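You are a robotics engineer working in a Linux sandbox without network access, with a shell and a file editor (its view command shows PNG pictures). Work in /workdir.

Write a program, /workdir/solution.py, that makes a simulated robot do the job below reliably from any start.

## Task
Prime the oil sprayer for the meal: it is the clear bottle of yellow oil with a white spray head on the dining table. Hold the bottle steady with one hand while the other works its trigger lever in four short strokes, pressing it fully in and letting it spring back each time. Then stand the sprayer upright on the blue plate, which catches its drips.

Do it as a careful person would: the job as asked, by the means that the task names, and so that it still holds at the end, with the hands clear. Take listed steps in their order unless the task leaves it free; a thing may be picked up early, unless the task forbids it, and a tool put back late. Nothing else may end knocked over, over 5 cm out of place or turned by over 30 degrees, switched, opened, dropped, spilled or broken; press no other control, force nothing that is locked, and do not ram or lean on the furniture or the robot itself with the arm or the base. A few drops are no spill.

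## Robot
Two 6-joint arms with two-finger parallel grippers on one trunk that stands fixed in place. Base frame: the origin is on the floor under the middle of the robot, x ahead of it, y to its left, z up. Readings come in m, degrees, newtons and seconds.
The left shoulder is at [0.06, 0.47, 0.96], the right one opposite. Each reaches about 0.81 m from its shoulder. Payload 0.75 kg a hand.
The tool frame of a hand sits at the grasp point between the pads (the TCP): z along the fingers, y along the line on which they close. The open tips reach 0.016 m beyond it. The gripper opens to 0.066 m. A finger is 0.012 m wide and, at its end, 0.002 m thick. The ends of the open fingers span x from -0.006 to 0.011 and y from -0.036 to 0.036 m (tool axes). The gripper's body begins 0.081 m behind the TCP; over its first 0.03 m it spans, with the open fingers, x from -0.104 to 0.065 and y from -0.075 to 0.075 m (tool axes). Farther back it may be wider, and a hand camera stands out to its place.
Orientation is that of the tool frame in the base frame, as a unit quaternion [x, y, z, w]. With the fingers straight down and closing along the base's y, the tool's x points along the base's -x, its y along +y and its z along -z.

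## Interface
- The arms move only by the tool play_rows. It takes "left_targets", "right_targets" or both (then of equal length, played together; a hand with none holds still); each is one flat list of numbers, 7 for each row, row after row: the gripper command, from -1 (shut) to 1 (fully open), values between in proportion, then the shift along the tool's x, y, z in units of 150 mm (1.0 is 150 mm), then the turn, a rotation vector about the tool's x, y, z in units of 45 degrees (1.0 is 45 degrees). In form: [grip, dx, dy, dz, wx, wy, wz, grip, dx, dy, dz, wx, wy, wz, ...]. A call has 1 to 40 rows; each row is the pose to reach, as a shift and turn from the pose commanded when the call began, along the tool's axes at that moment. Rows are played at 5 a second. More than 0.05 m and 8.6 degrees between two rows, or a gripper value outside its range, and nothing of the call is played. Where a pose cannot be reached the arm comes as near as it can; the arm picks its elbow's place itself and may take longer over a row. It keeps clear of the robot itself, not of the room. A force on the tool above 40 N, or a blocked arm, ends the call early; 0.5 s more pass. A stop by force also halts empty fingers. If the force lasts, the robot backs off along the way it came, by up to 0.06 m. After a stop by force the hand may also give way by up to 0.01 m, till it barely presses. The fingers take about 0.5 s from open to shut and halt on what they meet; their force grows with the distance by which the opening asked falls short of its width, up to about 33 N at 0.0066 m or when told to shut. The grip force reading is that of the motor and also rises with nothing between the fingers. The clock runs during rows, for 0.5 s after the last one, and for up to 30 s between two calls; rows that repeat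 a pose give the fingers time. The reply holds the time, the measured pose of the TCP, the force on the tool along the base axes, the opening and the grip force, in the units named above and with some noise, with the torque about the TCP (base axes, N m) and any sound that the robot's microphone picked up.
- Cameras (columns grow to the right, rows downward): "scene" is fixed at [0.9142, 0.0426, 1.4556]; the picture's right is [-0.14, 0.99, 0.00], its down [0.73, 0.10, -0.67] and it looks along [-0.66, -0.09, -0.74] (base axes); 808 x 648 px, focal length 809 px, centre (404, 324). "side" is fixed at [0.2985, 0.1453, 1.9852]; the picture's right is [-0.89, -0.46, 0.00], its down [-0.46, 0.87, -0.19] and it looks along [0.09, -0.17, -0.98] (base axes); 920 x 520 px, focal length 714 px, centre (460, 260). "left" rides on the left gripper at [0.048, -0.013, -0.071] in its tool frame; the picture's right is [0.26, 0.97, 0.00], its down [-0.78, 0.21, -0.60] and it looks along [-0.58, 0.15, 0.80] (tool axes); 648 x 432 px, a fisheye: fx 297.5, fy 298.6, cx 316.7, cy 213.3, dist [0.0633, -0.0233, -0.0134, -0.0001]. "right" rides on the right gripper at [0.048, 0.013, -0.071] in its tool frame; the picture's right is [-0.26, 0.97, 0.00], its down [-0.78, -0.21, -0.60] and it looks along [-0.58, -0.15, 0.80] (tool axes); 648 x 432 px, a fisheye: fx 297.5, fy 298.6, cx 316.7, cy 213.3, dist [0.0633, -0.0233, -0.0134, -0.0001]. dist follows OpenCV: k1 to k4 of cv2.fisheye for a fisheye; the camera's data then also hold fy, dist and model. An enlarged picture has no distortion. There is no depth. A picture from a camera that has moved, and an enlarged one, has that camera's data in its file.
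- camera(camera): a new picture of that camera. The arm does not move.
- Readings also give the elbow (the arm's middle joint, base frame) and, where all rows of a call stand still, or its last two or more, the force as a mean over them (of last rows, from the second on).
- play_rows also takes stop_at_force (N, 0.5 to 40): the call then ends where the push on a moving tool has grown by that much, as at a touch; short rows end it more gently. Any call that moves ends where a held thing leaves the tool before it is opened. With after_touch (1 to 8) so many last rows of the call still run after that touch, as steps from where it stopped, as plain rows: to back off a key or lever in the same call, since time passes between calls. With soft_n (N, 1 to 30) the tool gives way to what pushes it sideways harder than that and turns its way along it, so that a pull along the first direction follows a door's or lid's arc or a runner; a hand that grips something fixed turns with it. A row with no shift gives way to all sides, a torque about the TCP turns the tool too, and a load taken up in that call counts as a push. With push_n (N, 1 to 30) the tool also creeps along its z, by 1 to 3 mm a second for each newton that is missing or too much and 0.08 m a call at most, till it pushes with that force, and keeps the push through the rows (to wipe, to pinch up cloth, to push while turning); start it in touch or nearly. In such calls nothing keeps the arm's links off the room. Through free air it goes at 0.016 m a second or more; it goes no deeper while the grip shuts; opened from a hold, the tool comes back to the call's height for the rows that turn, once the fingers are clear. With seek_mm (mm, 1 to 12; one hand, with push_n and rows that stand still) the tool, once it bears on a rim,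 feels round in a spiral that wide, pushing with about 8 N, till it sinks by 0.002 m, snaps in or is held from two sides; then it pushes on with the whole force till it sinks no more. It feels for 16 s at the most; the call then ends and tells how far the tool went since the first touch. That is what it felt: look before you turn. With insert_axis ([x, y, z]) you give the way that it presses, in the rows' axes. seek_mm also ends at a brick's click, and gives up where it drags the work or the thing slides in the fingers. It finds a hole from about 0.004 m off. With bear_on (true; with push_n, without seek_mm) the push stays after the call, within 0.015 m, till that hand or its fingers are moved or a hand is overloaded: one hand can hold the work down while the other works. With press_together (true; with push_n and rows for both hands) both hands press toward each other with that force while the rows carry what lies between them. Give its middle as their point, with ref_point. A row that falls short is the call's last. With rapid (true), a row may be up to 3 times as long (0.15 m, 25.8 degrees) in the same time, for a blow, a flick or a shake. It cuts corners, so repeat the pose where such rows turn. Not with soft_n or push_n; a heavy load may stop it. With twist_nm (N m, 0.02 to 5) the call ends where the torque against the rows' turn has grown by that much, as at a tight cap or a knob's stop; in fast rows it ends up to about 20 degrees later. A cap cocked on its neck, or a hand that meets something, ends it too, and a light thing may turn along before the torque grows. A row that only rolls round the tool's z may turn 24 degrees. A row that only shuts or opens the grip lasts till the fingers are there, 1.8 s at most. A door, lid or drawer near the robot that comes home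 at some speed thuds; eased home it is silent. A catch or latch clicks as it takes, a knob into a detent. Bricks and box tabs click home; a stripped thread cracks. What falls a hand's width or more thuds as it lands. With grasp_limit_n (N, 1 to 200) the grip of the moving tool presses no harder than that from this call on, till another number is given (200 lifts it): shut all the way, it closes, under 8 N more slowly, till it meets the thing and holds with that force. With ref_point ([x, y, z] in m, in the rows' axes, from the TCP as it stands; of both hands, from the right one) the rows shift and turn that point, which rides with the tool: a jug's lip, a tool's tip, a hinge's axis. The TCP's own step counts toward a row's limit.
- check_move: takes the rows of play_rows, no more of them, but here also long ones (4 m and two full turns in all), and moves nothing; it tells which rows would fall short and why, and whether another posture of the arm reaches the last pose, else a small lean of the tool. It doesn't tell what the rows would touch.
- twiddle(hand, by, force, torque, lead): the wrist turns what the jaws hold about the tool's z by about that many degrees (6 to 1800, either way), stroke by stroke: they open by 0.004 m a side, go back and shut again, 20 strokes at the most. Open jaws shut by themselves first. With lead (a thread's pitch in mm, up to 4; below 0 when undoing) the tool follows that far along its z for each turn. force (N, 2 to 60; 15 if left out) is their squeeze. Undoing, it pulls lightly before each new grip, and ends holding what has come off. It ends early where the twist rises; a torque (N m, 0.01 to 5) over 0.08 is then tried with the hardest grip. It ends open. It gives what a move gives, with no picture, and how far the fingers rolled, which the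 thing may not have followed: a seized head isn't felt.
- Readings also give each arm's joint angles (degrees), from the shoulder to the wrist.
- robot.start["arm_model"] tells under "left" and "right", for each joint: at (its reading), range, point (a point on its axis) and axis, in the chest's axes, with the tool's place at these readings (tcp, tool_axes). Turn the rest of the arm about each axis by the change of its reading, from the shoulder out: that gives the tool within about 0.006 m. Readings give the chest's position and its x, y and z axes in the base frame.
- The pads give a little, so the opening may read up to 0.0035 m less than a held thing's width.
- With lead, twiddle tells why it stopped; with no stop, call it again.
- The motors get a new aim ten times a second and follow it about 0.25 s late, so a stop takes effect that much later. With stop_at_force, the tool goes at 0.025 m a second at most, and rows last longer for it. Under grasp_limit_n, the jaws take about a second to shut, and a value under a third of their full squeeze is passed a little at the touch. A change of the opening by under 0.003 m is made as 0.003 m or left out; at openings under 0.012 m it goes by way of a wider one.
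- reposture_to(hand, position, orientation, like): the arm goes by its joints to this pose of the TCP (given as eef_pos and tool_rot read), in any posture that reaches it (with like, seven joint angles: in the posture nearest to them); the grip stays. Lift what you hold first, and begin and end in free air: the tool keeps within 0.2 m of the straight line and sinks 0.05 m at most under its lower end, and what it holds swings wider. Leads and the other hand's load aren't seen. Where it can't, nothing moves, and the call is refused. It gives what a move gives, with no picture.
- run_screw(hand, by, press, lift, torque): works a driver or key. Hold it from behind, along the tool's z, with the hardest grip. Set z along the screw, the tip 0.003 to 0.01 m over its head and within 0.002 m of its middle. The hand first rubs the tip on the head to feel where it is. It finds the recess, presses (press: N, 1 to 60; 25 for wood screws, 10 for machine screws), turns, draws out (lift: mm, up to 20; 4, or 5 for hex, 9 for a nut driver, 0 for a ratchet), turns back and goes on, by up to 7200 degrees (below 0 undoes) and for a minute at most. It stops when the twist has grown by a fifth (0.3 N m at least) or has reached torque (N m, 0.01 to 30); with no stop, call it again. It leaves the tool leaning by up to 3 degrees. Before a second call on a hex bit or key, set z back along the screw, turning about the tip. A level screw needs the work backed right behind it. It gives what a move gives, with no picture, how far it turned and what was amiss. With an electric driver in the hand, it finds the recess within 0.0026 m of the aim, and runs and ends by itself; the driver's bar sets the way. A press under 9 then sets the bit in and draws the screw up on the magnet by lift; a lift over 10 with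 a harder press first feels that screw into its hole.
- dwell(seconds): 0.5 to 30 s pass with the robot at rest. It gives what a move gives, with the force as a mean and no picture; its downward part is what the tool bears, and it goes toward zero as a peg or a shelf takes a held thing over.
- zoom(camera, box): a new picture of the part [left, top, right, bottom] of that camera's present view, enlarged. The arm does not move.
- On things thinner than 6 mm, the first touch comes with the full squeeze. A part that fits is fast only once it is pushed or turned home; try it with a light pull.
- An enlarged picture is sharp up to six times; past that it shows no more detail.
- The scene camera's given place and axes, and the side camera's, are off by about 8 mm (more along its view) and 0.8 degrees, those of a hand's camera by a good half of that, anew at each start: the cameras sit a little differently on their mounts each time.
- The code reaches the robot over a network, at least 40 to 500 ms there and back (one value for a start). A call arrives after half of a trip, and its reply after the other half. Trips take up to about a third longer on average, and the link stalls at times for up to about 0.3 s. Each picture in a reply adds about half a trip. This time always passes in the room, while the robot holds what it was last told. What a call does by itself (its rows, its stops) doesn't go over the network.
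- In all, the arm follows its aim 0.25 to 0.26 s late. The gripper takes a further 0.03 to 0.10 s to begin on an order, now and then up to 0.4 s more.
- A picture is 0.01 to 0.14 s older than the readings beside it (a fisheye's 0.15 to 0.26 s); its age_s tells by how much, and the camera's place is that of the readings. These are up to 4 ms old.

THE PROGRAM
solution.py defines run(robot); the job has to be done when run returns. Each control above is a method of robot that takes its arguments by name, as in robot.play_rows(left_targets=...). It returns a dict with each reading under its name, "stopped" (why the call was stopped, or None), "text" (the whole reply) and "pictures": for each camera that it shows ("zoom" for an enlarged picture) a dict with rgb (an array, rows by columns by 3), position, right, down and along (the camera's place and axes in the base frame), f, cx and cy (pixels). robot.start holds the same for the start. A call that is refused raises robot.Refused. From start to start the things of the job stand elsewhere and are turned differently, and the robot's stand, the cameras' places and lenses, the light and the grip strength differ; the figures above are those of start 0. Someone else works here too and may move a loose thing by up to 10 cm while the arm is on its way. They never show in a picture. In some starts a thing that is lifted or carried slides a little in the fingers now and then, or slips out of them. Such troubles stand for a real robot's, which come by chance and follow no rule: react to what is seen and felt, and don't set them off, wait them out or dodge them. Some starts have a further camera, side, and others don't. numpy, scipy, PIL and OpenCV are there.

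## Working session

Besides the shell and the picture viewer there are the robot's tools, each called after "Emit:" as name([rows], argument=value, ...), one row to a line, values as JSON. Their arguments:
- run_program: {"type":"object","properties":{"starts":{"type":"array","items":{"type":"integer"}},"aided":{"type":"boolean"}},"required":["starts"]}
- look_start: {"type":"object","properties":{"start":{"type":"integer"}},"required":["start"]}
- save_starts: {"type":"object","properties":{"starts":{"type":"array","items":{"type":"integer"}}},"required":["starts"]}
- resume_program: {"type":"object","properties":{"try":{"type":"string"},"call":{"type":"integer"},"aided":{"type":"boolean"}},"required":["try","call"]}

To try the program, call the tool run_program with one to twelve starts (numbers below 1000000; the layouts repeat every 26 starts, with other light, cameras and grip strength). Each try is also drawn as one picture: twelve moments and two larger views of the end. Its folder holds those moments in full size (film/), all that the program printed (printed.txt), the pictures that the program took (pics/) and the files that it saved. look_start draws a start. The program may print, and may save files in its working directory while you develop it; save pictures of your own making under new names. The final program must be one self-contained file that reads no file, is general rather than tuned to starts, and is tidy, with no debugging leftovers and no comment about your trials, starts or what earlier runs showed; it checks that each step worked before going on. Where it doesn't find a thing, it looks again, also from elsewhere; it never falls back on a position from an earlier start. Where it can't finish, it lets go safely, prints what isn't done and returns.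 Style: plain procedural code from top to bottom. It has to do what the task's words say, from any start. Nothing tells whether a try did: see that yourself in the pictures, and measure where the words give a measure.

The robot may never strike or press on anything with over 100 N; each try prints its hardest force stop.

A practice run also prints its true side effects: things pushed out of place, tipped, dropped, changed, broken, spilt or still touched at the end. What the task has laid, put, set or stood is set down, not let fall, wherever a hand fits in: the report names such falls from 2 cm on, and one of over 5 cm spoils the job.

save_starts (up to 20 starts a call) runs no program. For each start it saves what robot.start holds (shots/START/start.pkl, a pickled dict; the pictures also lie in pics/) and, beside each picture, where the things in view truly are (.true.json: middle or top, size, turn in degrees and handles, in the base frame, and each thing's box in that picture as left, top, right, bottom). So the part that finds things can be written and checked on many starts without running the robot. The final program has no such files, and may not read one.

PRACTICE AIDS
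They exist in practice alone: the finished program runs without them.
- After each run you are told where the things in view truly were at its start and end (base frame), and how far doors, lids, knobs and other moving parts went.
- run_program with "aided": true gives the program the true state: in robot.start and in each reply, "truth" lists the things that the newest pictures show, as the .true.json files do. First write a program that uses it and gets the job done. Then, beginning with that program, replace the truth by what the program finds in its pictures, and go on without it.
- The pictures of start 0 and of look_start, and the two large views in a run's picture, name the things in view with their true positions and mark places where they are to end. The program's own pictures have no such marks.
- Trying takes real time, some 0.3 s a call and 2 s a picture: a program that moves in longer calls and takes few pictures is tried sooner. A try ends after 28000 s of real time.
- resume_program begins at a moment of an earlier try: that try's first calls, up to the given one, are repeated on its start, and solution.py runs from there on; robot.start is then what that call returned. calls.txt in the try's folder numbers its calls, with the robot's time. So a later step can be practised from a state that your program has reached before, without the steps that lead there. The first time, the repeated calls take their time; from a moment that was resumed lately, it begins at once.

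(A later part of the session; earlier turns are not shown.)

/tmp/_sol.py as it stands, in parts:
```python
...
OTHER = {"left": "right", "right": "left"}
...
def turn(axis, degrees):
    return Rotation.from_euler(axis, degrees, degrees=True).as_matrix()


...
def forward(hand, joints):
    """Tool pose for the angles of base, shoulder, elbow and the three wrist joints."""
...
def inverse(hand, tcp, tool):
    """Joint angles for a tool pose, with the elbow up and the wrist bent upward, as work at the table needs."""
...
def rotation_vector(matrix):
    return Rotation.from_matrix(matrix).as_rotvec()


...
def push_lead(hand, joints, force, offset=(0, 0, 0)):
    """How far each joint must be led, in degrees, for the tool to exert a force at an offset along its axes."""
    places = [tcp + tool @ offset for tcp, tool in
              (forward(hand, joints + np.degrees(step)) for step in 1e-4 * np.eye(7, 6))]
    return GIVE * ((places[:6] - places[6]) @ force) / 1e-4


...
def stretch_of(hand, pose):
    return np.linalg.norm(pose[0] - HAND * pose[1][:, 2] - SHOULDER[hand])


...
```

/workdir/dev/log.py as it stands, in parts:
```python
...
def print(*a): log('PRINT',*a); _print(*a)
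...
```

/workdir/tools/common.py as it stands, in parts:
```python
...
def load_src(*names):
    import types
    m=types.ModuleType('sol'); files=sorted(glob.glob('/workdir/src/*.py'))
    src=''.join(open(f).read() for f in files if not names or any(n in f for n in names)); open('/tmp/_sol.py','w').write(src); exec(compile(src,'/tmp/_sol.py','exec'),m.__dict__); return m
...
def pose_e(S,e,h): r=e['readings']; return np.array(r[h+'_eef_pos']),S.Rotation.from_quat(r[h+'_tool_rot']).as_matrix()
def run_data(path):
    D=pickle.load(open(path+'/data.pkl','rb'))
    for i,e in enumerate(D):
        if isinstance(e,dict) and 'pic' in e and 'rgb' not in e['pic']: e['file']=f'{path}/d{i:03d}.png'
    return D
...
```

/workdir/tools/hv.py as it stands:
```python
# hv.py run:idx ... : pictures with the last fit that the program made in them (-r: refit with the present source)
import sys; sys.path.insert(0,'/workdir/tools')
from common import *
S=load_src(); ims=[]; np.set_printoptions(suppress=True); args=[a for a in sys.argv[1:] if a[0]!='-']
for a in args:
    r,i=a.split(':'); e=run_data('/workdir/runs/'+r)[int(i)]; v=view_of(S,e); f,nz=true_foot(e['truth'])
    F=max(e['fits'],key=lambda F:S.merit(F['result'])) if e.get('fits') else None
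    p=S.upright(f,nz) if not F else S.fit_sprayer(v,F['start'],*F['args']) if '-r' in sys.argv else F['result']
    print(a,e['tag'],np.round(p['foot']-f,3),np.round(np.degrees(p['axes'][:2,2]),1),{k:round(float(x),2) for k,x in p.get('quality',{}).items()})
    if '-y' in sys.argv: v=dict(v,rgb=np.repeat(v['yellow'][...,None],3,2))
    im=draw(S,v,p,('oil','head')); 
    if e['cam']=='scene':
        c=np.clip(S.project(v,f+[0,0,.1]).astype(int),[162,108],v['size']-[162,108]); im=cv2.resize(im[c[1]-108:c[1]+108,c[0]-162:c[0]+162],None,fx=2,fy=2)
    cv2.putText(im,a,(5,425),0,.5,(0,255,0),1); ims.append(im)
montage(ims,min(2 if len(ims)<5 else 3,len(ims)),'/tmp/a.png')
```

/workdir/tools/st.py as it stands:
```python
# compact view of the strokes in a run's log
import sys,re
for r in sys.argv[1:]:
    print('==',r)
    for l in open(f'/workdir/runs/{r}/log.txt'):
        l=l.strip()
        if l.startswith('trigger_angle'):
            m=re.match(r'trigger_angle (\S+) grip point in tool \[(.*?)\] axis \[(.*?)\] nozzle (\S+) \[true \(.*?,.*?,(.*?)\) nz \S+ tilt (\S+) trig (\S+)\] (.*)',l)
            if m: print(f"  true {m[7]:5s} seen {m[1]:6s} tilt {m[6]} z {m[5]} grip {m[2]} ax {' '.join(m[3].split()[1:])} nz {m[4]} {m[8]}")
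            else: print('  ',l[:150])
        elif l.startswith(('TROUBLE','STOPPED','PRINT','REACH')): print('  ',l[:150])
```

Emit:
run_program(starts=[15,11,7,9,14,17], aided=true)

```text
start 15: the program ran to its end; ended at 2514 s after 1174 calls; force stops 0; side effects: none; picture: runs/032_start15/film.png
truly, at the start (base frame, m): oil sprayer middle [0.543, -0.187, 0.87], turned 145.0 degrees; oil sprayer trigger middle [0.574, -0.209, 0.943], turned to -0.0 degrees (shut 0.0, open 20.0); side plate middle [0.56, 0.07, 0.761], turned 90.0 degrees; mug middle [0.674, -0.367, 0.798], turned -110.0 degrees
truly, at the end (base frame, m): oil sprayer middle [0.509, -0.101, 0.87], turned -6.0 degrees; oil sprayer trigger middle [0.472, -0.097, 0.943], turned to -0.0 degrees (shut 0.0, open 20.0); side plate middle [0.56, 0.07, 0.761], turned 90.0 degrees
truly, parts that move: oil sprayer trigger turns from 0 (shut) to 20 (open) degrees: -0 at the start, -0 to -0 on the way, -0 at the end
Starting again: the free hand does not find the trigger
Starting again: the free hand does not find the trigger
Starting again: the free hand does not find the trigger
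Starting again: the free hand does not find the trigger
Starting again: the free hand does not find the trigger
Starting again: the free hand does not find the trigger
Starting again: the free hand does not find the trigger
Starting again: the free hand does not find the trigger
Starting again: the free hand does not find the trigger
Not done: 4 of the 4 strokes are missing.
Not done: the sprayer is not seen standing on the blue plate.

start 11: the program ran to its end; ended at 305 s after 166 calls; force stops 0; side effects: none; picture: runs/032_start11/film.png
truly, at the start (base frame, m): oil sprayer middle [0.536, -0.176, 0.87], turned -169.0 degrees; oil sprayer trigger middle [0.573, -0.169, 0.943], turned to -0.0 degrees (shut 0.0, open 20.0); side plate middle [0.478, 0.054, 0.761], turned -90.0 degrees; mug middle [0.624, -0.367, 0.798], turned -110.0 degrees
truly, at the end (base frame, m): oil sprayer middle [0.489, 0.063, 0.875], turned 171.0 degrees; oil sprayer trigger middle [0.526, 0.056, 0.948], turned to -0.0 degrees (shut 0.0, open 20.0); side plate middle [0.478, 0.054, 0.761], turned -90.0 degrees
truly, parts that move: oil sprayer trigger turns from 0 (shut) to 20 (open) degrees: -0 at the start, -0 to 20 on the way, -0 at the end
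Starting again: the bottle has slid in the fingers
The sprayer is primed and stands on the blue plate.

start 7: the program ran to its end; ended at 432 s after 238 calls; force stops 1, the hardest at 40 N; side effects: none; picture: runs/032_start7/film.png
truly, at the start (base frame, m): oil sprayer middle [0.559, -0.131, 0.87], turned 138.0 degrees; oil sprayer trigger middle [0.587, -0.156, 0.943], turned to -0.0 degrees (shut 0.0, open 20.0); side plate middle [0.51, 0.07, 0.761], turned 90.0 degrees
truly, at the end (base frame, m): oil sprayer middle [0.52, 0.07, 0.875], turned -28.0 degrees; oil sprayer trigger middle [0.487, 0.088, 0.948], turned to -0.0 degrees (shut 0.0, open 20.0); side plate middle [0.51, 0.07, 0.761], turned 90.0 degrees
truly, parts that move: oil sprayer trigger turns from 0 (shut) to 20 (open) degrees: -0 at the start, -0 to 20 on the way, -0 at the end
Starting again: the bottle has slid in the fingers
Starting again: the trigger does not go fully in
The sprayer is primed and stands on the blue plate.

start 9: the program ran to its end; ended at 652 s after 286 calls; force stops 1, the hardest at 40 N; side effects: none; picture: runs/032_start9/film.png
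truly, at the start (base frame, m): oil sprayer middle [0.461, -0.06, 0.87], turned 112.0 degrees; oil sprayer trigger middle [0.475, -0.095, 0.943], turned to -0.0 degrees (shut 0.0, open 20.0); side plate middle [0.47, 0.115, 0.761], turned 3.0 degrees
truly, at the end (base frame, m): oil sprayer middle [0.481, 0.096, 0.875], turned 10.0 degrees; oil sprayer trigger middle [0.444, 0.089, 0.948], turned to -0.0 degrees (shut 0.0, open 20.0); side plate middle [0.47, 0.115, 0.761], turned 3.0 degrees
truly, parts that move: oil sprayer trigger turns from 0 (shut) to 20 (open) degrees: -0 at the start, -0 to 20 on the way, -0 at the end
Starting again: the bottle is not seen between the fingers
Starting again: no hand can take the sprayer where it stands
Starting again: the bottle is not seen between the fingers
Starting again: the trigger does not go fully in
Starting again: the trigger does not point to the side of the holding hand
The sprayer is primed and stands on the blue plate.

start 14: the program ran to its end; ended at 180 s after 108 calls; force stops 0; side effects: none; picture: runs/032_start14/film.png
truly, at the start (base frame, m): oil sprayer middle [0.607, -0.189, 0.87], turned 118.0 degrees; oil sprayer trigger middle [0.625, -0.221, 0.943], turned to -0.0 degrees (shut 0.0, open 20.0); side plate middle [0.478, 0.019, 0.761], turned 88.0 degrees; mug middle [0.624, -0.367, 0.798], turned -110.0 degrees
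truly, at the end (base frame, m): oil sprayer middle [0.482, 0.032, 0.875], turned 173.0 degrees; oil sprayer trigger middle [0.519, 0.027, 0.948], turned to -0.0 degrees (shut 0.0, open 20.0); side plate middle [0.478, 0.019, 0.761], turned 88.0 degrees; mug middle [0.624, -0.367, 0.798], turned -110.0 degrees
truly, parts that move: oil sprayer trigger turns from 0 (shut) to 20 (open) degrees: -0 at the start, -0 to 20 on the way, -0 at the end
The sprayer is primed and stands on the blue plate.

start 17: the program ran to its end; ended at 399 s after 231 calls; force stops 1, the hardest at 40 N; side effects: none; picture: runs/032_start17/film.png
truly, at the start (base frame, m): oil sprayer middle [0.526, -0.168, 0.87], turned 101.0 degrees; oil sprayer trigger middle [0.533, -0.205, 0.943], turned to -0.0 degrees (shut 0.0, open 20.0); side plate middle [0.525, 0.064, 0.761], turned 0.0 degrees
truly, at the end (base frame, m): oil sprayer middle [0.526, 0.067, 0.875], turned -47.0 degrees; oil sprayer trigger middle [0.501, 0.095, 0.948], turned to -0.0 degrees (shut 0.0, open 20.0); side plate middle [0.525, 0.064, 0.761], turned 0.0 degrees
truly, parts that move: oil sprayer trigger turns from 0 (shut) to 20 (open) degrees: -0 at the start, -0 to 20 on the way, -0 at the end
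Starting again: the trigger does not go fully in
The sprayer is primed and stands on the blue plate.
```

```bash
cd /workdir; grep -n -m1 -A62 ">approach_trigger" runs/032_start15/log.txt | cut -c1-190
```

```text
125:  >approach_trigger #77 left 85.504
126-    travel l [0.589 0.164 1.408] F[-12  10  -3] o0.066 err [-0.4  1.4  1.4] q[33.2, 17.7, 0.0, 48.7, -60.1, 11.3, 51.0] t170.9
127-    travel l [0.569 0.034 1.149] F[-8  2  0] o0.066 err [-0.2  0.6  8.2] q[26.4, 53.1, 0.0, 14.3, -119.1, -70.3, 92.3] t173.6
128-    travel l [0.569 0.034 1.149] F[-8  2  0] o0.066 err [-0.2  0.6  8.2] q[26.4, 53.1, 0.0, 14.3, -119.1, -70.3, 92.3] t173.6
129-    travel l [0.556 0.042 0.944] F[1 0 3] o0.066 err [ 0.5  1.8 -0.6] q[26.3, 56.6, 0.0, 39.3, -120.1, -71.7, 93.5] t175.2
130-    fit [37] foot [ 0.591  -0.0985  0.8185] lean [-4.3 -3.8] nz 169.9 q [0.72, 0.45, 1.5]
131-    >carry #81 [ 0.528 -0.069  0.75 ] 84.433
132-      fit [38] foot [ 0.5469 -0.0867  0.7942] lean [-1.4 -0.5] nz 169.9 q [0.79, 0.72, 1.39]
133-      drive r [ 0.515 -0.066  0.898] F[ 2  1 -7] o0.0575 err [-0.9 -1.2 -6.1] [-0.1  0.7  0. ] t179.8 [true (0.531,-0.077,0.792) nz 167 tilt 2 trig -0.0]
134-      drive r [ 0.518 -0.066  0.902] F[13  6 -8] o0.0575 err [ 2.1 -0.4 -2.6] [-0.3 -0.1  0.1] t181.8 [true (0.534,-0.076,0.796) nz 167 tilt 2 trig -0.0]
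135-      fit [39] foot [ 0.5207 -0.0648  0.7905] lean [-1.3  0.1] nz 169.7 q [0.75, 0.69, 1.33]
136-    drive l [0.538 0.02  0.978] F[-11   6  -3] o0.066 err [ 0.3 -1.2 -1.4] [ 0.3  0.2 -0. ] t186.7 [true (0.533,-0.076,0.796) nz 167 tilt 2 trig -0.0]
137-    fit [40] foot [ 0.5871 -0.0629  0.7911] lean [-6.2 -7.7] nz 169.5 q [0.5, 0.12, 0.58]
138-PRINT Starting again: the free hand does not find the trigger
139->withdraw #87 left
140-  drive l [0.522 0.023 0.977] F[-9  5 -3] o0.066 err [-1.1 -0.1 -0.1] [-0.3 -0.  -0.1] t190.0 [true (0.533,-0.076,0.796) nz 167 tilt 2 trig -0.0]
141-  drive l [0.537 0.111 0.978] F[ 6 -2 -3] o0.066 err [ 0.  -0.5  0.1] [-0.  -0.1  0.1] t193.8 [true (0.533,-0.076,0.796) nz 167 tilt 2 trig -0.0]
142-  travel l [0.548 0.108 1.162] F[-1 -1 -7] o0.066 err [ 2.1 -0.5 -3.4] q[17.8, 38.9, 0.0, 47.4, -94.8, -78.2, 62.2] t195.2
143->straighten #90
144-  fit [41] foot [ 0.52   -0.0648  0.7909] lean [-1.2 -0.2] nz 169.5 q [0.72, 0.69, 1.35]
145-  hold grip point in tool [-0.8  0.1  0.6] axis [-55.    0.4 -16. ] nozzle 85.2 z0.786 [true (0.533,-0.076,0.796) nz 167 tilt 2 trig -0.0]
146->set_down #91
147-  drive r [ 0.519 -0.066  0.898] F[ 7  3 -3] o0.0575 err [1.7 0.5 5.4] [ 0.3 -0.8  0. ] t198.6 [true (0.535,-0.076,0.791) nz 167 tilt 2 trig -0.0]
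148-  drive r [ 0.517 -0.066  0.884] F[ 0  0 -6] o0.0575 err [-0.3 -0.   1.5] [0.  0.1 0.1] t201.3 [true (0.533,-0.077,0.777) nz 167 tilt 2 trig -0.0]
149-  drive r [ 0.519 -0.066  0.878] F[-8 -2 -2] o0.0575 err [1.2 0.5 6.1] [ 0.3 -0.5 -0. ] t203.8 [true (0.534,-0.076,0.771) nz 167 tilt 2 trig -0.0]
150-  drive r [ 0.521 -0.065  0.869] F[ 3  2 -4] o0.0575 err [3.4 1.1 6.9] [ 0.6 -0.8 -0.3] t206.7 [true (0.537,-0.076,0.762) nz 167 tilt 3 trig -0.0]
151-  drive r [ 0.518 -0.066  0.857] F[-7 -3 -1] o0.0575 err [0.7 0.2 4.7] [ 0.3 -0.4 -0.1] t209.5 [true (0.534,-0.077,0.750) nz 167 tilt 2 trig -0.0]
152-  drive r [ 0.52  -0.063  0.856] F[ 7  4 -1] o0.0575 err [ 2.5  3.4 13.4] [ 1.  -0.4  0.2] t212.1 [true (0.536,-0.073,0.750) nz 167 tilt 0 trig -0.0]
153-  drive r [ 0.521 -0.062  0.856] F[-7 -3  8] o0.0575 err [ 3.3  3.7 23.4] [ 1.8 -0.3 -0.3] t215.4 [true (0.537,-0.072,0.750) nz 167 tilt 0 trig -0.0]
154-  travel r [ 0.521 -0.062  0.856] F[-3 -3  1] o0.0575 err [-0.1  0.1  0.1] q[26.1, 50.1, 0.0, 82.3, -78.4, -56.8, 47.2] t216.4
155-  set_grip r [ 0.521 -0.062  0.856] F[ 0 -1  0] o0.066 [true (0.537,-0.072,0.750) nz 167 tilt 0 trig -0.0]
156->withdraw #100 right
157-  drive r [ 0.511 -0.152  0.852] F[-5 -2  0] o0.066 err [-0.4 -0.8 -3.3] [-0.2  0.4 -0. ] t221.7 [true (0.537,-0.072,0.750) nz 167 tilt 0 trig -0.0]
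158-  travel r [ 0.524 -0.147  1.059] F[ 0 -2 -7] o0.066 err [0.6 0.6 0.3] q[16.4, 24.6, 0.0, 91.6, -82.4, -64.3, 40.3] t223.2
159->survey #102
160-  travel r [ 0.299 -0.284  1.19 ] F[ 3  1 -4] o0.066 err [-1.9 -2.8  8.3] q[40.1, -19.0, 0.0, 86.6, -3.3, 92.7, 10.3] t227.2
161-  travel l [0.299 0.284 1.187] F[ 8 -5  5] o0.066 err [-2.6  2.3  5.4] q[40.0, -18.9, 0.0, 87.0, -3.0, 92.8, 10.0] t231.6
162-  search_sprayer [42] foot [ 0.543  -0.0579  0.7542] lean [0.8 0.7] nz 0.0 q [0.91, 0.63, 1.76]
163-  search_sprayer [43] foot [ 0.5706 -0.0768  0.735 ] lean [-0.5  3. ] nz 0.0 q [0.85, 0.41, 1.59]
164-  search_sprayer [44] None
165-  search_plate [0.564 0.082 0.75 ] 0.98 true [0.56, 0.07, 0.761]
166-<survey foot [ 0.541 -0.061  0.75 ] nz 164 plate [0.564 0.082 0.75 ] obst 47 [true (0.537,-0.072,0.750) nz 167 tilt 0 trig -0.0]
167-plan_grasp namespace(hand='right', grasp=(75), foot=array([ 0.514, -0.093,  0.75 ]), direction=(80.0), final=True, cost=(6.587891825552563))
168->grasp #107 right 75
169-  travel r [ 0.541 -0.188  1.104] F[0 2 4] o0.066 err [ 1.  -1.1  0.1] q[15.0, 13.0, 0.0, 93.6, -94.4, -48.3, 55.3] t244.2
170-  travel r [ 0.505 -0.196  0.884] F[2 0 3] o0.066 err [ 1.2 -0.2  1.8] q[14.9, 29.4, 0.0, 104.7, -94.3, -48.8, 55.3] t245.6
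171-  fit [45] foot [ 0.543  -0.0578  0.7543] lean [0.8 0.7] nz 0.0 q [0.91, 0.63, 1.77]
172-  fit [45] foot [ 0.5465 -0.0537  0.7614] lean [1.8 1.8] nz -0.0 q [0.91, 0.64, 1.77]
173-  fit [45] foot [ 0.5405 -0.0608  0.7494] lean [ 0.3 -0. ] nz 0.0 q [0.84, 0.63, 1.75]
174-  search_sprayer [45] foot [ 0.5465 -0.0537  0.7614] lean [1.8 1.8] nz -0.0 q [0.91, 0.64, 1.77]
175-  has_moved False
176-  fit [46] foot [ 0.5213 -0.0601  0.742 ] lean [-0.8 -0. ] nz 164.0 q [0.66, 0.61, 1.49]
177-  drive r [ 0.499 -0.136  0.854] F[-1 -1  1] o0.066 err [ 0.3  0.9 -0. ] [-0.2  0.  -0.1] t252.8 [true (0.537,-0.072,0.750) nz 167 tilt 0 trig -0.0]
178-  fit [47] foot [ 0.5199 -0.0599  0.7454] lean [-1.   0.9] nz 164.1 q [0.72, 0.52, 1.54]
179-  drive r [ 0.51  -0.089  0.856] F[ 6  2 -3] o0.066 err [ 0.1  0.6 -1.3] [ 0.1 -0.1  0.1] t256.7 [true (0.537,-0.072,0.750) nz 167 tilt 0 trig -0.0]
180-  fit [48] foot [ 0.5224 -0.0603  0.7458] lean [-1.   0.8] nz 164.1 q [0.73, 0.63, 1.49]
181-  drive r [ 0.512 -0.09   0.859] F[ 8  3 -4] o0.066 err [0.4 0.4 1.1] [-0.  -0.3  0.1] t259.8 [true (0.537,-0.072,0.750) nz 167 tilt 0 trig -0.0]
182-  fit [49] foot [ 0.5228 -0.0605  0.746 ] lean [-1.1  0.9] nz 164.2 q [0.76, 0.6, 1.46]
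183-  drive r [ 0.519 -0.057  0.856] F[-5 -2  0] o0.066 err [-1.9  1.6 -2.1] [0.  0.3 0.2] t263.7 [true (0.537,-0.072,0.750) nz 167 tilt 0 trig -0.0]
184-  fit [50] foot [ 0.5246 -0.0614  0.7457] lean [-1.3  1.2] nz 164.2 q [0.75, 0.56, 1.3]
185-  set_grip r [ 0.52  -0.058  0.856] F[ 1 -1  0] o0.0568 [true (0.534,-0.072,0.750) nz 166 tilt 1 trig -0.0]
186-  fit [51] foot [ 0.5235 -0.0618  0.7464] lean [-2.2  1.3] nz 164.1 q [0.72, 0.66, 1.41]
187-  hold grip point in tool [-1.3  0.2 -2. ] axis [-55.3   1.5 -14.8] nozzle 95.3 z0.751 [true (0.534,-0.072,0.750) nz 166 tilt 1 trig -0.0]
```

```bash
cd /workdir; python3 tools/st.py 032_start11 032_start7 032_start9 032_start14 032_start17 | cut -c1-140
```

```text
== 032_start11
   PRINT Starting again: the bottle has slid in the fingers
  true -0.0  seen 0.5603179214132414 tilt 0 z 0.787 grip  7.6  0.3 -3.  ax -0.4 -14.9 nz -90.4 [48] push 8.0 F [3.0, 4.0] o0.0561
  true 20.0  seen 22.95769204413809 tilt 8 z 0.784 grip  8.9  0.3 -3.7 ax 0.6 -22.9 nz -89.0 [49] push 8.0 F [12.0, 13.0] o0.0562
  true -0.0  seen -2.101607029735064 tilt 7 z 0.783 grip  8.4  0.2 -3.8 ax 1. -23.3 nz -87.8 [50] push 8.0 F [10.0, 4.0] o0.056
  true 20.0  seen 19.923763477701872 tilt 10 z 0.784 grip  9.8  0.3 -4.  ax 2.2 -25.4 nz -84.6 [51] push 8.0 F [21.0, 5.0] o0.0562
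  true 20.0  seen 19.910569155682715 tilt 10 z 0.784 grip 10.4  0.2 -3.9 ax 2.7 -25.3 nz -84.8 [52] push 10.0 F [15.0, 11.0] o0.0563
  true -0.0  seen -2.065956139489613 tilt 10 z 0.783 grip  7.8  0.2 -4.4 ax 2.6 -24.9 nz -88.8 [53] push 8.0 F [10.0, 6.0] o0.0562
  true 20.0  seen 23.681793709352508 tilt 12 z 0.789 grip  8.2  0.9 -0.2 ax 4. -20.8 nz -85.8 [54] push 8.0 F [23.0, 10.0] o0.0564
  true 2.0   seen 3.3095490467809574 tilt 12 z 0.788 grip 8.7 0.8 0.4 ax 3.9 -21.7 nz -92.0 [55] push 8.0 F [10.0, 8.0] o0.0564
  true 20.0  seen 24.08727794947518 tilt 13 z 0.791 grip  8.7  0.6 -0.8 ax 4.3 -20.8 nz -87.0 [56] push 8.0 F [21.0, 6.0] o0.0565
  true 3.2   seen 6.437178722884954 tilt 12 z 0.791 grip  8.6  0.6 -0.7 ax 4.3 -21.1 nz -93.2 [57] push 8.0 F [11.0, 1.0] o0.0565
   PRINT The sprayer is primed and stands on the blue plate.
== 032_start7
   PRINT Starting again: the bottle has slid in the fingers
  true -0.0  seen -0.009103384825308406 tilt 2 z 0.787 grip -2.9  0.3 -1.4 ax 0.1 -16. nz 92.2 [49] push 8.0 F [6.0, 4.0] o0.0574
  true 7.8   seen 8.38562253103589 tilt 2 z 0.786 grip -2.9  0.3 -1.4 ax 0.1 -16. nz 92.3 [50] push 8.0 F [12.0, 14.0] o0.0574
  true 9.3   seen 9.574320314927423 tilt 2 z 0.787 grip -2.8  0.3 -1.5 ax 0.1 -16.1 nz 92.4 [51] push 10.8 F [14.0, 16.0] o0.0574
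  true 12.9  seen 12.717415938696545 tilt 3 z 0.787 grip -2.8  0.3 -1.5 ax 0. -16. nz 92.9 [52] push 14.2 F [14.0, 10.0] o0.0576
  true 15.8  seen 16.054767460582482 tilt 4 z 0.788 grip -3.5 -0.2 -1.7 ax -1.3 -15.5 nz 93.4 [53] push 17.3 F [32.0, 22.0] o0.0574
  true 18.4  seen 18.751506801462376 tilt 4 z 0.788 grip -3.8 -0.3 -1.8 ax -2.1 -15.4 nz 93.6 [54] push 19.3 F [26.0, 20.0] o0.0574
  true 20.0  seen 20.69192648212967 tilt 5 z 0.788 grip -4.1 -0.4 -1.9 ax -2.6 -15.3 nz 93.7 [55] push 21.3 F [19.0, 24.0] o0.0576
  true -0.0  seen 0.4882632285061303 tilt 4 z 0.786 grip -4.2 -0.4 -2.  ax -2.9 -15.6 nz 93.8 [56] push 21.3 F [1.0, 5.0] o0.0576
   STOPPED play_rows stopped in row 4 (left hand): the force on the tool passed its limit at 40 N (the readings are from after the stop); th
  true 2.0   seen 2.408943782126248 tilt 7 z 0.786 grip -4.5 -0.7 -2.3 ax -3.8 -15.7 nz 94.5 [57] push 21.3 F [5.0, 6.0] o0.0578
   PRINT Starting again: the trigger does not go fully in
  true -0.0  seen -0.013487068284733802 tilt 0 z 0.790 grip -1.8  0.4 -2.6 ax 0.7 -15.7 nz 92.1 [75] push 8.0 F [5.0, 6.0] o0.0569
  true 8.2   seen 9.009177126301598 tilt 1 z 0.792 grip -1.8  0.3 -2.5 ax 0.7 -15.7 nz 92.1 [76] push 8.0 F [22.0, 21.0] o0.0569
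  true 9.9   seen 10.46719292279091 tilt 1 z 0.792 grip -1.8  0.3 -2.5 ax 0.7 -15.7 nz 92.2 [77] push 10.6 F [11.0, 19.0] o0.0569
  true 12.7  seen 13.214470891255187 tilt 1 z 0.792 grip -2.   0.2 -2.6 ax 0.4 -15.5 nz 92.5 [78] push 13.7 F [26.0, 17.0] o0.0569
  true 16.2  seen 16.57248699420636 tilt 2 z 0.792 grip -2.4 -0.  -2.7 ax -0.6 -15. nz 93.1 [79] push 16.5 F [19.0, 22.0] o0.0569
  true 19.3  seen 19.84117768899687 tilt 2 z 0.792 grip -2.5 -0.  -2.7 ax -0.8 -14.9 nz 93.1 [80] push 18.5 F [15.0, 17.0] o0.0569
  true 20.0  seen 20.80544031150167 tilt 2 z 0.793 grip -2.6 -0.1 -2.8 ax -1.1 -14.8 nz 93.3 [81] push 20.5 F [24.0, 28.0] o0.0569
  true -0.0  seen 1.15904539784135 tilt 2 z 0.791 grip -2.7 -0.1 -2.8 ax -1.3 -15. nz 93.4 [82] push 20.5 F [11.0, 8.0] o0.0569
  true 20.0  seen 20.64781242840175 tilt 2 z 0.794 grip -2.7 -0.2 -2.8 ax -1.4 -14.9 nz 93.5 [83] push 20.5 F [28.0, 25.0] o0.0571
  true -0.0  seen 0.02840745778559106 tilt 2 z 0.792 grip -2.9 -0.2 -2.9 ax -1.7 -15. nz 92.2 [84] push 20.5 F [11.0, 5.0] o0.0571
  true 20.0  seen 20.30149900910344 tilt 2 z 0.793 grip -1.4 -0.2 -4.9 ax -1.6 -15.2 nz 89.3 [85] push 20.5 F [28.0, 29.0] o0.0564
  true 20.0  seen 20.661397167906507 tilt 3 z 0.793 grip -1.5 -0.2 -5.  ax -2.2 -15.1 nz 89.8 [86] push 22.5 F [24.0, 25.0] o0.0564
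  true -0.0  seen 0.7807778401548398 tilt 2 z 0.790 grip -1.6 -0.2 -5.1 ax -2.2 -16.1 nz 90.3 [87] push 20.5 F [13.0, 6.0] o0.0564
   PRINT The sprayer is primed and stands on the blue plate.
== 032_start9
   PRINT Starting again: the bottle is not seen between the fingers
   PRINT Starting again: no hand can take the sprayer where it stands
   PRINT Starting again: the bottle is not seen between the fingers
  true -0.0  seen 2.0645495945530077 tilt 2 z 0.786 grip -3.3 -0.   0.3 ax 0. -16.2 nz -93.2 [58] push 8.0 F [5.0, 18.0] o0.0582
  true 11.3  seen 10.896272411549193 tilt 2 z 0.788 grip -3.5  0.   0.1 ax 0.1 -16.6 nz -88.5 [59] push 8.0 F [10.0, 5.0] o0.0582
  true 12.0  seen 11.009359634283033 tilt 3 z 0.789 grip -4.1  0.4 -0.2 ax 1.3 -16.5 nz -88.5 [60] push 10.2 F [8.0, 34.0] o0.0582
  true 13.8  seen 12.870522041604515 tilt 4 z 0.789 grip -4.4  0.5 -0.5 ax 2.2 -16.5 nz -88.6 [61] push 12.9 F [15.0, 32.0] o0.0581
  true 17.3  seen 16.369773254771378 tilt 5 z 0.789 grip -4.6  0.7 -0.6 ax 2.8 -16.3 nz -88.6 [62] push 15.7 F [18.0, 23.0] o0.0582
   STOPPED play_rows stopped in row 4 (right hand): the force on the tool passed its limit at 40 N (the readings are from after the stop); t
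  true -0.0  seen 1.2644732307157065 tilt 6 z 0.789 grip -4.8  0.7 -0.8 ax 3.2 -16.7 nz -93.0 [63] push 17.7 F [3.0, 10.0] o0.0582
   PRINT Starting again: the trigger does not go fully in
   PRINT Starting again: the trigger does not point to the side of the holding hand
  true -0.0  seen -2.921658073498506 tilt 1 z 0.794 grip -0.6 -0.1  0.6 ax -0.6 -15.8 nz -89.4 [91] push 8.0 F [5.0, 2.0] o0.0579
  true 9.2   seen 9.124551990966854 tilt 2 z 0.795 grip -0.7 -0.1  0.4 ax -0.5 -16.1 nz -89.5 [92] push 8.0 F [10.0, 29.0] o0.0579
  true 11.1  seen 10.787826969823167 tilt 2 z 0.796 grip -0.9 -0.   0.2 ax 0.1 -16.1 nz -89.9 [93] push 10.6 F [19.0, 17.0] o0.0578
  true 12.7  seen 12.538602292379885 tilt 4 z 0.796 grip -1.7  0.3 -0.1 ax 1.8 -15.8 nz -92.0 [94] push 13.5 F [20.0, 20.0] o0.0578
  true 16.6  seen 16.317243268635096 tilt 4 z 0.796 grip -1.8  0.4 -0.3 ax 2.2 -15.7 nz -91.7 [95] push 16.6 F [20.0, 29.0] o0.0578
  true 20.0  seen 19.646458399914014 tilt 4 z 0.796 grip -1.9  0.5 -0.4 ax 2.6 -15.6 nz -91.4 [96] push 18.6 F [19.0, 24.0] o0.0579
  true 20.0  seen 19.615811351062046 tilt 5 z 0.797 grip -2.4  0.7 -0.7 ax 3.7 -15.4 nz -91.6 [97] push 20.6 F [22.0, 29.0] o0.0581
  true -0.0  seen 1.0327091596915279 tilt 5 z 0.794 grip -2.5  0.6 -0.7 ax 3.8 -15.8 nz -94.3 [98] push 18.6 F [7.0, 7.0] o0.0581
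  true 20.0  seen 19.737875227513513 tilt 6 z 0.798 grip -2.6  0.7 -0.9 ax 4.1 -15.7 nz -92.5 [99] push 18.6 F [28.0, 17.0] o0.0582
  true -0.0  seen 1.3056364984939575 tilt 5 z 0.795 grip -2.5  0.6 -1.  ax 4.1 -16.5 nz -95.0 [100] push 18.6 F [8.0, 1.0] o0.0582
  true 20.0  seen 19.57547562419956 tilt 6 z 0.797 grip -2.7  0.8 -1.1 ax 4.5 -16.4 nz -92.8 [101] push 18.6 F [19.0, 19.0] o0.0584
  true -0.0  seen 0.7383203265563576 tilt 6 z 0.795 grip -2.6  0.6 -1.2 ax 4.4 -17.4 nz -94.9 [102] push 18.6 F [12.0, 4.0] o0.0583
  true 20.0  seen 19.672736089758864 tilt 7 z 0.798 grip -2.7  0.9 -1.2 ax 4.5 -17.5 nz -93.2 [103] push 18.6 F [26.0, 29.0] o0.0583
  true -0.0  seen 1.1519188617680425 tilt 6 z 0.796 grip -2.6  0.6 -1.4 ax 4.5 -18.2 nz -95.5 [104] push 18.6 F [4.0, 7.0] o0.0583
   PRINT The sprayer is primed and stands on the blue plate.
== 032_start14
  true -0.0  seen 0.7272217323813013 tilt 2 z 0.788 grip -0.6  0.1 -1.3 ax 0.8 -15.4 nz -91.8 [21] push 8.0 F [6.0, 5.0] o0.0573
  true 15.6  seen 15.419769757525708 tilt 3 z 0.787 grip -0.8  0.3 -1.5 ax 1.1 -16. nz -91.0 [22] push 8.0 F [11.0, 8.0] o0.0573
  true 17.3  seen 17.13125667546236 tilt 3 z 0.787 grip -0.8  0.3 -1.5 ax 1.2 -15.9 nz -91.0 [23] push 10.0 F [14.0, 11.0] o0.0573
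  true 18.9  seen 18.82463772998543 tilt 3 z 0.787 grip -0.9  0.3 -1.5 ax 1.4 -15.9 nz -92.0 [24] push 12.0 F [10.0, 9.0] o0.0573
  true 20.0  seen 19.75151337278018 tilt 3 z 0.787 grip -1.1  0.4 -1.7 ax 1.9 -15.8 nz -92.9 [25] push 14.0 F [17.0, 20.0] o0.0573
  true 20.0  seen 19.90287163457741 tilt 4 z 0.786 grip -1.4  0.5 -1.8 ax 2.5 -15.7 nz -93.5 [26] push 16.0 F [16.0, 16.0] o0.0574
  true -0.0  seen 0.8597735420005012 tilt 3 z 0.788 grip -1.4  0.5 -1.9 ax 2.5 -15.9 nz -91.8 [27] push 14.0 F [5.0, 12.0] o0.0574
  true 20.0  seen 19.356416294346435 tilt 4 z 0.786 grip -1.5  0.6 -2.  ax 2.8 -15.9 nz -92.2 [28] push 14.0 F [19.0, 18.0] o0.0576
  true -0.0  seen 0.8995168755879306 tilt 4 z 0.788 grip -1.5  0.6 -2.  ax 2.8 -16.4 nz -92.4 [29] push 14.0 F [5.0, 7.0] o0.0574
  true 20.0  seen 19.174036518538646 tilt 4 z 0.786 grip -1.6  0.6 -2.  ax 3. -16.5 nz -91.8 [30] push 14.0 F [20.0, 23.0] o0.0576
  true 20.0  seen 19.304649579025938 tilt 5 z 0.786 grip -1.6  0.6 -2.  ax 3.1 -16.6 nz -92.2 [31] push 16.0 F [17.0, 13.0] o0.0576
  true -0.0  seen 0.4991636328690451 tilt 4 z 0.788 grip -1.5  0.5 -2.2 ax 3.1 -17.2 nz -92.6 [32] push 14.0 F [2.0, 6.0] o0.0574
  true 20.0  seen 19.60629527850743 tilt 5 z 0.786 grip -1.5  0.6 -2.2 ax 3. -17.2 nz -93.6 [33] push 14.0 F [31.0, 12.0] o0.0576
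  true -0.0  seen 1.0784251399051688 tilt 5 z 0.787 grip -1.4  0.5 -2.3 ax 3. -17.8 nz -93.2 [34] push 14.0 F [4.0, 14.0] o0.0574
   PRINT The sprayer is primed and stands on the blue plate.
== 032_start17
  true -0.0  seen -2.1832211443687592 tilt 1 z 0.789 grip  1.   0.1 -0.3 ax -0.4 -15.6 nz 85.1 [44] push 8.0 F [5.0, 3.0] o0.0571
  true 11.5  seen 12.097024143306728 tilt 1 z 0.791 grip  1.   0.  -0.3 ax -0.4 -15.6 nz 87.2 [45] push 8.0 F [13.0, 13.0] o0.0571
  true 11.8  seen 11.67793303403514 tilt 1 z 0.791 grip  1.1  0.  -0.4 ax -0.5 -15.7 nz 87.1 [46] push 10.0 F [34.0, 14.0] o0.0571
  true 14.3  seen 14.321328446367342 tilt 1 z 0.791 grip  0.9 -0.  -0.6 ax -1. -15.7 nz 86.7 [47] push 12.5 F [29.0, 24.0] o0.0571
  true 16.5  seen 16.780324354889437 tilt 1 z 0.791 grip  0.8 -0.1 -0.7 ax -1.5 -15.6 nz 87.2 [48] push 14.6 F [14.0, 31.0] o0.0571
  true 20.0  seen 20.344551823465572 tilt 1 z 0.791 grip  0.7 -0.1 -0.7 ax -1.5 -15.6 nz 86.4 [49] push 16.6 F [39.0, 23.0] o0.0571
  true 20.0  seen 20.350608147791228 tilt 2 z 0.792 grip  0.4 -0.2 -1.  ax -2.3 -15.5 nz 87.2 [50] push 18.6 F [27.0, 26.0] o0.0574
  true -0.0  seen 0.7152126332949652 tilt 1 z 0.789 grip  0.2 -0.2 -0.9 ax -2.2 -16.1 nz 87.9 [51] push 16.6 F [8.0, 16.0] o0.0574
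   STOPPED play_rows stopped in row 4 (left hand): the force on the tool passed its limit at 40 N (the readings are from after the stop); th
  true 4.4   seen 5.573803687957487 tilt 2 z 0.790 grip  0.4 -0.1 -0.9 ax -2.3 -15.9 nz 89.4 [52] push 16.6 F [9.0, 6.0] o0.0574
   PRINT Starting again: the trigger does not go fully in
  true -0.0  seen -0.13017661396625227 tilt 1 z 0.793 grip -0.1  0.2 -0.7 ax -0.2 -15.6 nz 89.6 [71] push 8.0 F [21.0, 6.0] o0.0571
  true 10.7  seen 11.348814787801395 tilt 3 z 0.794 grip  0.1  0.1 -1.  ax -0.3 -16.9 nz 89.8 [72] push 8.0 F [10.0, 16.0] o0.0571
  true 11.4  seen 12.029779323362273 tilt 3 z 0.794 grip  0.1  0.1 -1.  ax -0.3 -16.9 nz 89.9 [73] push 10.1 F [22.0, 19.0] o0.0571
  true 12.7  seen 13.04205517981445 tilt 3 z 0.795 grip -0.2 -0.  -1.1 ax -0.8 -16.8 nz 90.1 [74] push 12.5 F [9.0, 18.0] o0.0571
  true 18.5  seen 18.38160032890624 tilt 3 z 0.795 grip -0.3 -0.1 -1.1 ax -1.1 -16.7 nz 89.9 [75] push 15.1 F [9.0, 21.0] o0.0571
  true 19.5  seen 19.98004078430599 tilt 3 z 0.795 grip -0.4 -0.1 -1.3 ax -1.4 -16.5 nz 89.9 [76] push 17.1 F [19.0, 24.0] o0.0571
  true 20.0  seen 20.379956338920753 tilt 3 z 0.795 grip -0.5 -0.1 -1.4 ax -1.8 -16.5 nz 89.2 [77] push 19.1 F [32.0, 29.0] o0.0571
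  true -0.0  seen 1.7151655643905186 tilt 2 z 0.794 grip -0.6 -0.1 -1.4 ax -2. -16.5 nz 91.5 [78] push 17.1 F [20.0, 5.0] o0.0571
  true 20.0  seen 20.09013135684124 tilt 3 z 0.796 grip -0.6 -0.2 -1.5 ax -2. -16.4 nz 89.9 [79] push 17.1 F [17.0, 27.0] o0.0571
  true -0.0  seen 0.054460963719468125 tilt 2 z 0.794 grip -0.6 -0.1 -1.4 ax -2. -16.6 nz 90.5 [80] push 17.1 F [23.0, 4.0] o0.0571
  true 20.0  seen 20.466113353173366 tilt 3 z 0.796 grip -0.6 -0.2 -1.5 ax -2. -16.4 nz 89.5 [81] push 17.1 F [20.0, 23.0] o0.0571
  true -0.0  seen 0.8096110907189347 tilt 2 z 0.795 grip -0.6 -0.1 -1.5 ax -2. -16.6 nz 90.5 [82] push 17.1 F [8.0, 5.0] o0.0571
   PRINT The sprayer is primed and stands on the blue plate.
```

```bash
cd /workdir; sed -i 's/seen {m\[1\]:6s}/seen {float(m[1]):5.1f}/' tools/st.py; cat > tools/t_force.py <<'E'
import sys; sys.path.insert(0,'/workdir/tools')
from common import *
S=load_src(); np.set_printoptions(suppress=True,precision=1,linewidth=220)
for n in sys.argv[1:]:
    D=run_data('/workdir/runs/'+n); print('==',n); q0=None
    for i,e in enumerate(D):
        if e['tag'] not in('prime','prime/stroke') or e['cam']!=e['holder']: continue
        h=S.OTHER[e['holder']]; p=pose_e(S,e,h); q=S.inverse(h,*p); R=S.turn('z',q[0]); F=np.array(e['readings'][h+'_force'])
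        if e['tag']=='prime': q0=q
        if q0 is None: continue
        tq=S.push_lead(h,q,F)/S.GIVE+np.array([np.array(e['readings'][h+'_wrist_torque'])@S.rotation_vector(S.forward(h,q+np.degrees(d))[1]@p[1].T)/1e-4 for d in 1e-4*np.eye(6)])
        print(i,e['tag'][6:7] or '-','trig %4.1f'%e['truth']['oil sprayer trigger']['now'],'stretch %.3f'%S.stretch_of(h,p),'q',q[:3],'dq',q-q0,'F rad/tan/up',F@R,'torque',tq)
E
python3 tools/t_force.py 032_start17 032_start9 | cut -c1-200 | head -48; python3 tools/hv.py 032_start15:37 032_start15:40 032_start11:46 032_start11:47 032_start11:49 032_start11:56
```

```text
== 032_start17
44 - trig -0.0 stretch 0.540 q [-36.5  47.7  65.5] dq [0. 0. 0. 0. 0. 0.] F rad/tan/up [ 3.9  0.1 -2.7] torque [0.6 1.8 0.4 0.3 0.7 0. ]
45 s trig 11.5 stretch 0.566 q [-41.2  53.6  53.2] dq [ -4.7   6.  -12.3   0.2  11.7  -6.7] F rad/tan/up [-11.8  -4.5  -0.3] torque [-5.2  0.2  1.7  0.6 -2.6 -0.1]
46 s trig 11.8 stretch 0.566 q [-41.2  53.7  53. ] dq [ -4.7   6.  -12.5   0.2  12.2  -7.1] F rad/tan/up [-33.7  -6.4  -0.8] torque [-9.6  0.3  4.4  1.4 -5.8 -0.2]
47 s trig 14.3 stretch 0.567 q [-41.2  53.8  52.6] dq [ -4.7   6.2 -12.9   0.4  12.7  -7.4] F rad/tan/up [-27.6  -7.4  -0.9] torque [-9.6  0.4  3.7  1.1 -5.3 -0.2]
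48 s trig 16.5 stretch 0.567 q [-41.2  53.8  52.8] dq [ -4.7   6.1 -12.7  -0.1  13.2  -6.8] F rad/tan/up [-11.   -9.    0.6] torque [-8.3 -0.4  1.2  0.6 -3.2 -0. ]
49 s trig 20.0 stretch 0.567 q [-41.1  53.8  52.8] dq [ -4.6   6.1 -12.7  -0.2  13.5  -7.1] F rad/tan/up [-36.8 -11.4   0.2] torque [-13.4  -0.4   4.4   1.4  -6.8  -0.2]
50 s trig 20.0 stretch 0.567 q [-41.   53.9  52.5] dq [ -4.6   6.2 -13.   -0.5  13.5  -7.2] F rad/tan/up [-24.8 -10.5   0.2] torque [-11.3  -0.3   2.9   0.8  -5.3  -0.3]
51 - trig -0.0 stretch 0.566 q [-41.   53.8  52.9] dq [0. 0. 0. 0. 0. 0.] F rad/tan/up [ 7.9 -0.6 -0.1] torque [ 1.3  0.2 -0.9 -0.5  1.5 -0.1]
52 s trig  4.4 stretch 0.569 q [-41.6  54.1  51.7] dq [-0.5  0.3 -1.2  0.3  6.9 -2.1] F rad/tan/up [-8.9 -2.5  0.7] torque [-2.7 -0.5  0.8  0.1 -1.3 -0.1]
71 - trig -0.0 stretch 0.531 q [-38.7  44.8  69. ] dq [0. 0. 0. 0. 0. 0.] F rad/tan/up [20.6  0.5 -3.3] torque [ 3.6  2.4 -2.  -0.8  3.3  0. ]
72 s trig 10.7 stretch 0.559 q [-43.8  50.9  56.7] dq [ -5.1   6.1 -12.3  -0.1  11.7  -6.4] F rad/tan/up [ 8.5 -4.  -1.8] torque [-1.7  1.5 -0.2 -0.   0.5 -0. ]
73 s trig 11.4 stretch 0.559 q [-43.8  50.9  56.6] dq [ -5.1   6.1 -12.4  -0.1  11.9  -6.7] F rad/tan/up [-20.5  -7.3  -2.6] torque [-8.3  1.5  3.7  1.1 -4.  -0.2]
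74 s trig 12.7 stretch 0.559 q [-43.8  50.9  56.5] dq [ -5.1   6.1 -12.5  -0.4  12.3  -6.4] F rad/tan/up [-1.2 -8.6 -0.7] torque [-6.2  0.6  0.6  0.3 -1.4 -0. ]
75 s trig 18.5 stretch 0.559 q [-43.6  50.9  56.5] dq [ -5.    6.1 -12.5  -0.7  13.3  -6.1] F rad/tan/up [ 1.9 -9.2 -0.4] torque [-6.4  0.4  0.1  0.1 -1.3 -0.1]
76 s trig 19.5 stretch 0.559 q [-43.6  50.9  56.5] dq [ -4.9   6.1 -12.5  -0.7  13.4  -6.4] F rad/tan/up [-15.9 -10.   -0.2] torque [-9.6  0.   2.2  0.9 -3.9 -0.1]
77 s trig 20.0 stretch 0.560 q [-43.6  50.9  56.5] dq [ -4.9   6.1 -12.6  -0.9  13.5  -6.6] F rad/tan/up [-30.1 -11.9  -0.5] torque [-12.8  -0.1   4.1   1.2  -6.1  -0.2]
78 - trig -0.0 stretch 0.559 q [-43.4  50.9  56.9] dq [0. 0. 0. 0. 0. 0.] F rad/tan/up [20.1 -0.7 -1.9] torque [ 3.3  1.6 -1.7 -0.8  3.6 -0.1]
79 s trig 20.0 stretch 0.563 q [-43.7  51.6  54.8] dq [-0.2  0.7 -2.1 -0.1  8.5 -2.1] F rad/tan/up [-14.1  -8.9   1.1] torque [-8.6 -0.8  1.5  0.4 -3.6 -0.1]
80 - trig -0.0 stretch 0.564 q [-43.6  51.6  54.3] dq [0. 0. 0. 0. 0. 0.] F rad/tan/up [-22.8   0.3  -0.1] torque [-3.3 -0.5  2.6  1.  -3.3  0. ]
81 s trig 20.0 stretch 0.562 q [-43.5  51.5  55.1] dq [ 0.1 -0.1  0.8 -2.2  8.1  0.8] F rad/tan/up [-17.7  -9.2   1.7] torque [-9.3 -1.3  1.7  0.6 -4.1 -0.1]
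82 - trig -0.0 stretch 0.563 q [-43.6  51.6  54.8] dq [0. 0. 0. 0. 0. 0.] F rad/tan/up [8.4 0.2 0.6] torque [ 1.9 -0.2 -1.2 -0.6  1.7 -0.1]
== 032_start9
58 - trig -0.0 stretch 0.529 q [37.8 47.7 69.8] dq [0. 0. 0. 0. 0. 0.] F rad/tan/up [17.9 -0.9 -3.8] torque [-3.4  2.4 -1.4  0.8  2.9 -0. ]
59 s trig 11.3 stretch 0.555 q [44.1 52.6 58.7] dq [  6.3   4.9 -11.1   3.   12.9   5.4] F rad/tan/up [ 2.6  4.1 -1.6] torque [ 2.6  1.1  0.3 -0.1 -0.2  0.1]
60 s trig 12.0 stretch 0.556 q [44.2 52.7 58.3] dq [  6.4   4.9 -11.5   3.   13.6   5.9] F rad/tan/up [-33.1   6.4  -1.9] torque [ 9.9  0.7  4.6 -2.  -5.8  0.3]
61 s trig 13.8 stretch 0.557 q [44.1 52.8 57.8] dq [  6.3   5.1 -12.    2.9  13.9   6.1] F rad/tan/up [-31.3   6.6   0.6] torque [ 9.9 -0.9  3.4 -1.8 -5.8  0.1]
62 s trig 17.3 stretch 0.557 q [44.  52.8 57.9] dq [  6.2   5.  -11.9   3.2  14.5   6. ] F rad/tan/up [-21.7   8.2   0. ] torque [ 9.2 -0.3  2.6 -1.4 -4.4  0.1]
63 s trig -0.0 stretch 0.556 q [44.5 52.8 58. ] dq [  6.7   5.  -11.8   3.6  14.8   6. ] F rad/tan/up [10.   0.2 -0.5] torque [-1.5  0.5 -1.   0.6  1.4  0.1]
91 - trig -0.0 stretch 0.533 q [35.8 45.6 68.2] dq [0. 0. 0. 0. 0. 0.] F rad/tan/up [-0.1  0.5 -2.3] torque [ 0.   1.4  0.8 -0.6  0.5 -0. ]
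92 s trig  9.2 stretch 0.553 q [41.3 49.7 59.4] dq [ 5.5  4.1 -8.8  2.5 12.   5. ] F rad/tan/up [-28.4   3.3  -0.2] torque [ 7.4 -0.7  3.5 -1.7 -5.3  0. ]
93 s trig 11.1 stretch 0.554 q [41.3 49.8 59.1] dq [ 5.5  4.2 -9.   2.9 12.8  4.9] F rad/tan/up [-16.1   5.3  -0.7] torque [ 6.6  0.   2.2 -1.1 -3.5  0.1]
94 s trig 12.7 stretch 0.555 q [41.3 49.9 58.8] dq [ 5.5  4.3 -9.4  3.1 13.3  4.9] F rad/tan/up [-19.6   5.8   1.9] torque [ 7.5 -1.7  1.7 -0.9 -4.2  0.1]
95 s trig 16.6 stretch 0.555 q [41.3 49.9 58.7] dq [ 5.4  4.3 -9.4  3.1 13.7  5.1] F rad/tan/up [-27.7   8.    0.1] torque [10.3 -0.9  3.2 -1.4 -5.7  0.2]
96 s trig 20.0 stretch 0.555 q [41.2 49.8 58.8] dq [ 5.4  4.2 -9.4  3.3 14.4  5.1] F rad/tan/up [-22.1   8.8  -0.7] torque [10.  -0.2  2.9 -1.4 -4.8  0.1]
97 s trig 20.0 stretch 0.555 q [41.1 50.  58.4] dq [ 5.3  4.4 -9.7  3.7 14.4  5.1] F rad/tan/up [-27.5   8.1   1.5] torque [10.3 -1.8  2.6 -1.2 -5.7  0.2]
98 - trig -0.0 stretch 0.556 q [41.2 49.9 58.2] dq [0. 0. 0. 0. 0. 0.] F rad/tan/up [6.9 0.7 1.9] torque [-1.2 -0.9 -1.4  0.8  1.4  0. ]
99 s trig 20.0 stretch 0.560 q [41.4 51.2 56.2] dq [ 0.2  1.3 -2.   0.5  7.9  2.4] F rad/tan/up [-15.5   7.4  -0.5] torque [ 7.8  0.1  2.1 -0.9 -3.6  0.1]
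100 - trig -0.0 stretch 0.560 q [41.3 51.2 56.4] dq [0. 0. 0. 0. 0. 0.] F rad/tan/up [-0.5  1.1 -0.3] torque [0.3 0.2 0.2 0.1 0.3 0.1]
101 s trig 20.0 stretch 0.561 q [41.4 51.6 55.7] dq [ 0.1  0.4 -0.7  1.5  8.5  0.6] F rad/tan/up [-17.6   6.8  -1.6] torque [ 7.8  0.7  2.7 -1.2 -3.8  0.1]
102 - trig -0.0 stretch 0.561 q [41.5 51.4 55.8] dq [0. 0. 0. 0. 0. 0.] F rad/tan/up [-1.3 -0.4 -3.3] torque [-0.5  2.   1.3 -0.5  0.4  0. ]
103 s trig 20.0 stretch 0.563 q [41.4 51.7 54.9] dq [-0.   0.3 -0.9  0.9  8.4  0.6] F rad/tan/up [-27.8   7.5  -0.6] torque [10.  -0.3  3.4 -1.4 -5.6  0.2]
104 - trig -0.0 stretch 0.563 q [41.4 51.7 54.7] dq [0. 0. 0. 0. 0. 0.] F rad/tan/up [-6.5  0.2 -1.3] torque [ 0.8  0.6  1.2 -0.4 -0.7  0.1]
032_start15:37 prime/approach_trigger [0.032 0.    0.02 ] [-4.3 -3.8] {'oil': 0.72, 'head': 0.45, 'match': 1.5}
032_start15:40 prime/approach_trigger [ 0.054  0.013 -0.005] [-6.2 -7.7] {'oil': 0.5, 'head': 0.12, 'match': 0.58}
032_start11:46 prime/approach_trigger [-0.014 -0.009 -0.002] [-6.  -2.4] {'oil': 0.73, 'head': 0.49, 'match': 1.39}
032_start11:47 prime/approach_trigger [-0.006 -0.016 -0.006] [-7.8  1.1] {'oil': 0.44, 'head': 0.72, 'match': 1.11}
032_start11:49 prime/stroke [ 0.02   0.015 -0.001] [-2.1 -6.5] {'oil': 0.57, 'head': 0.62, 'match': 1.17}
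032_start11:56 prime/stroke [0.029 0.022 0.002] [-6.8 -6.8] {'oil': 0.42, 'head': 0.38, 'match': 1.03}
```

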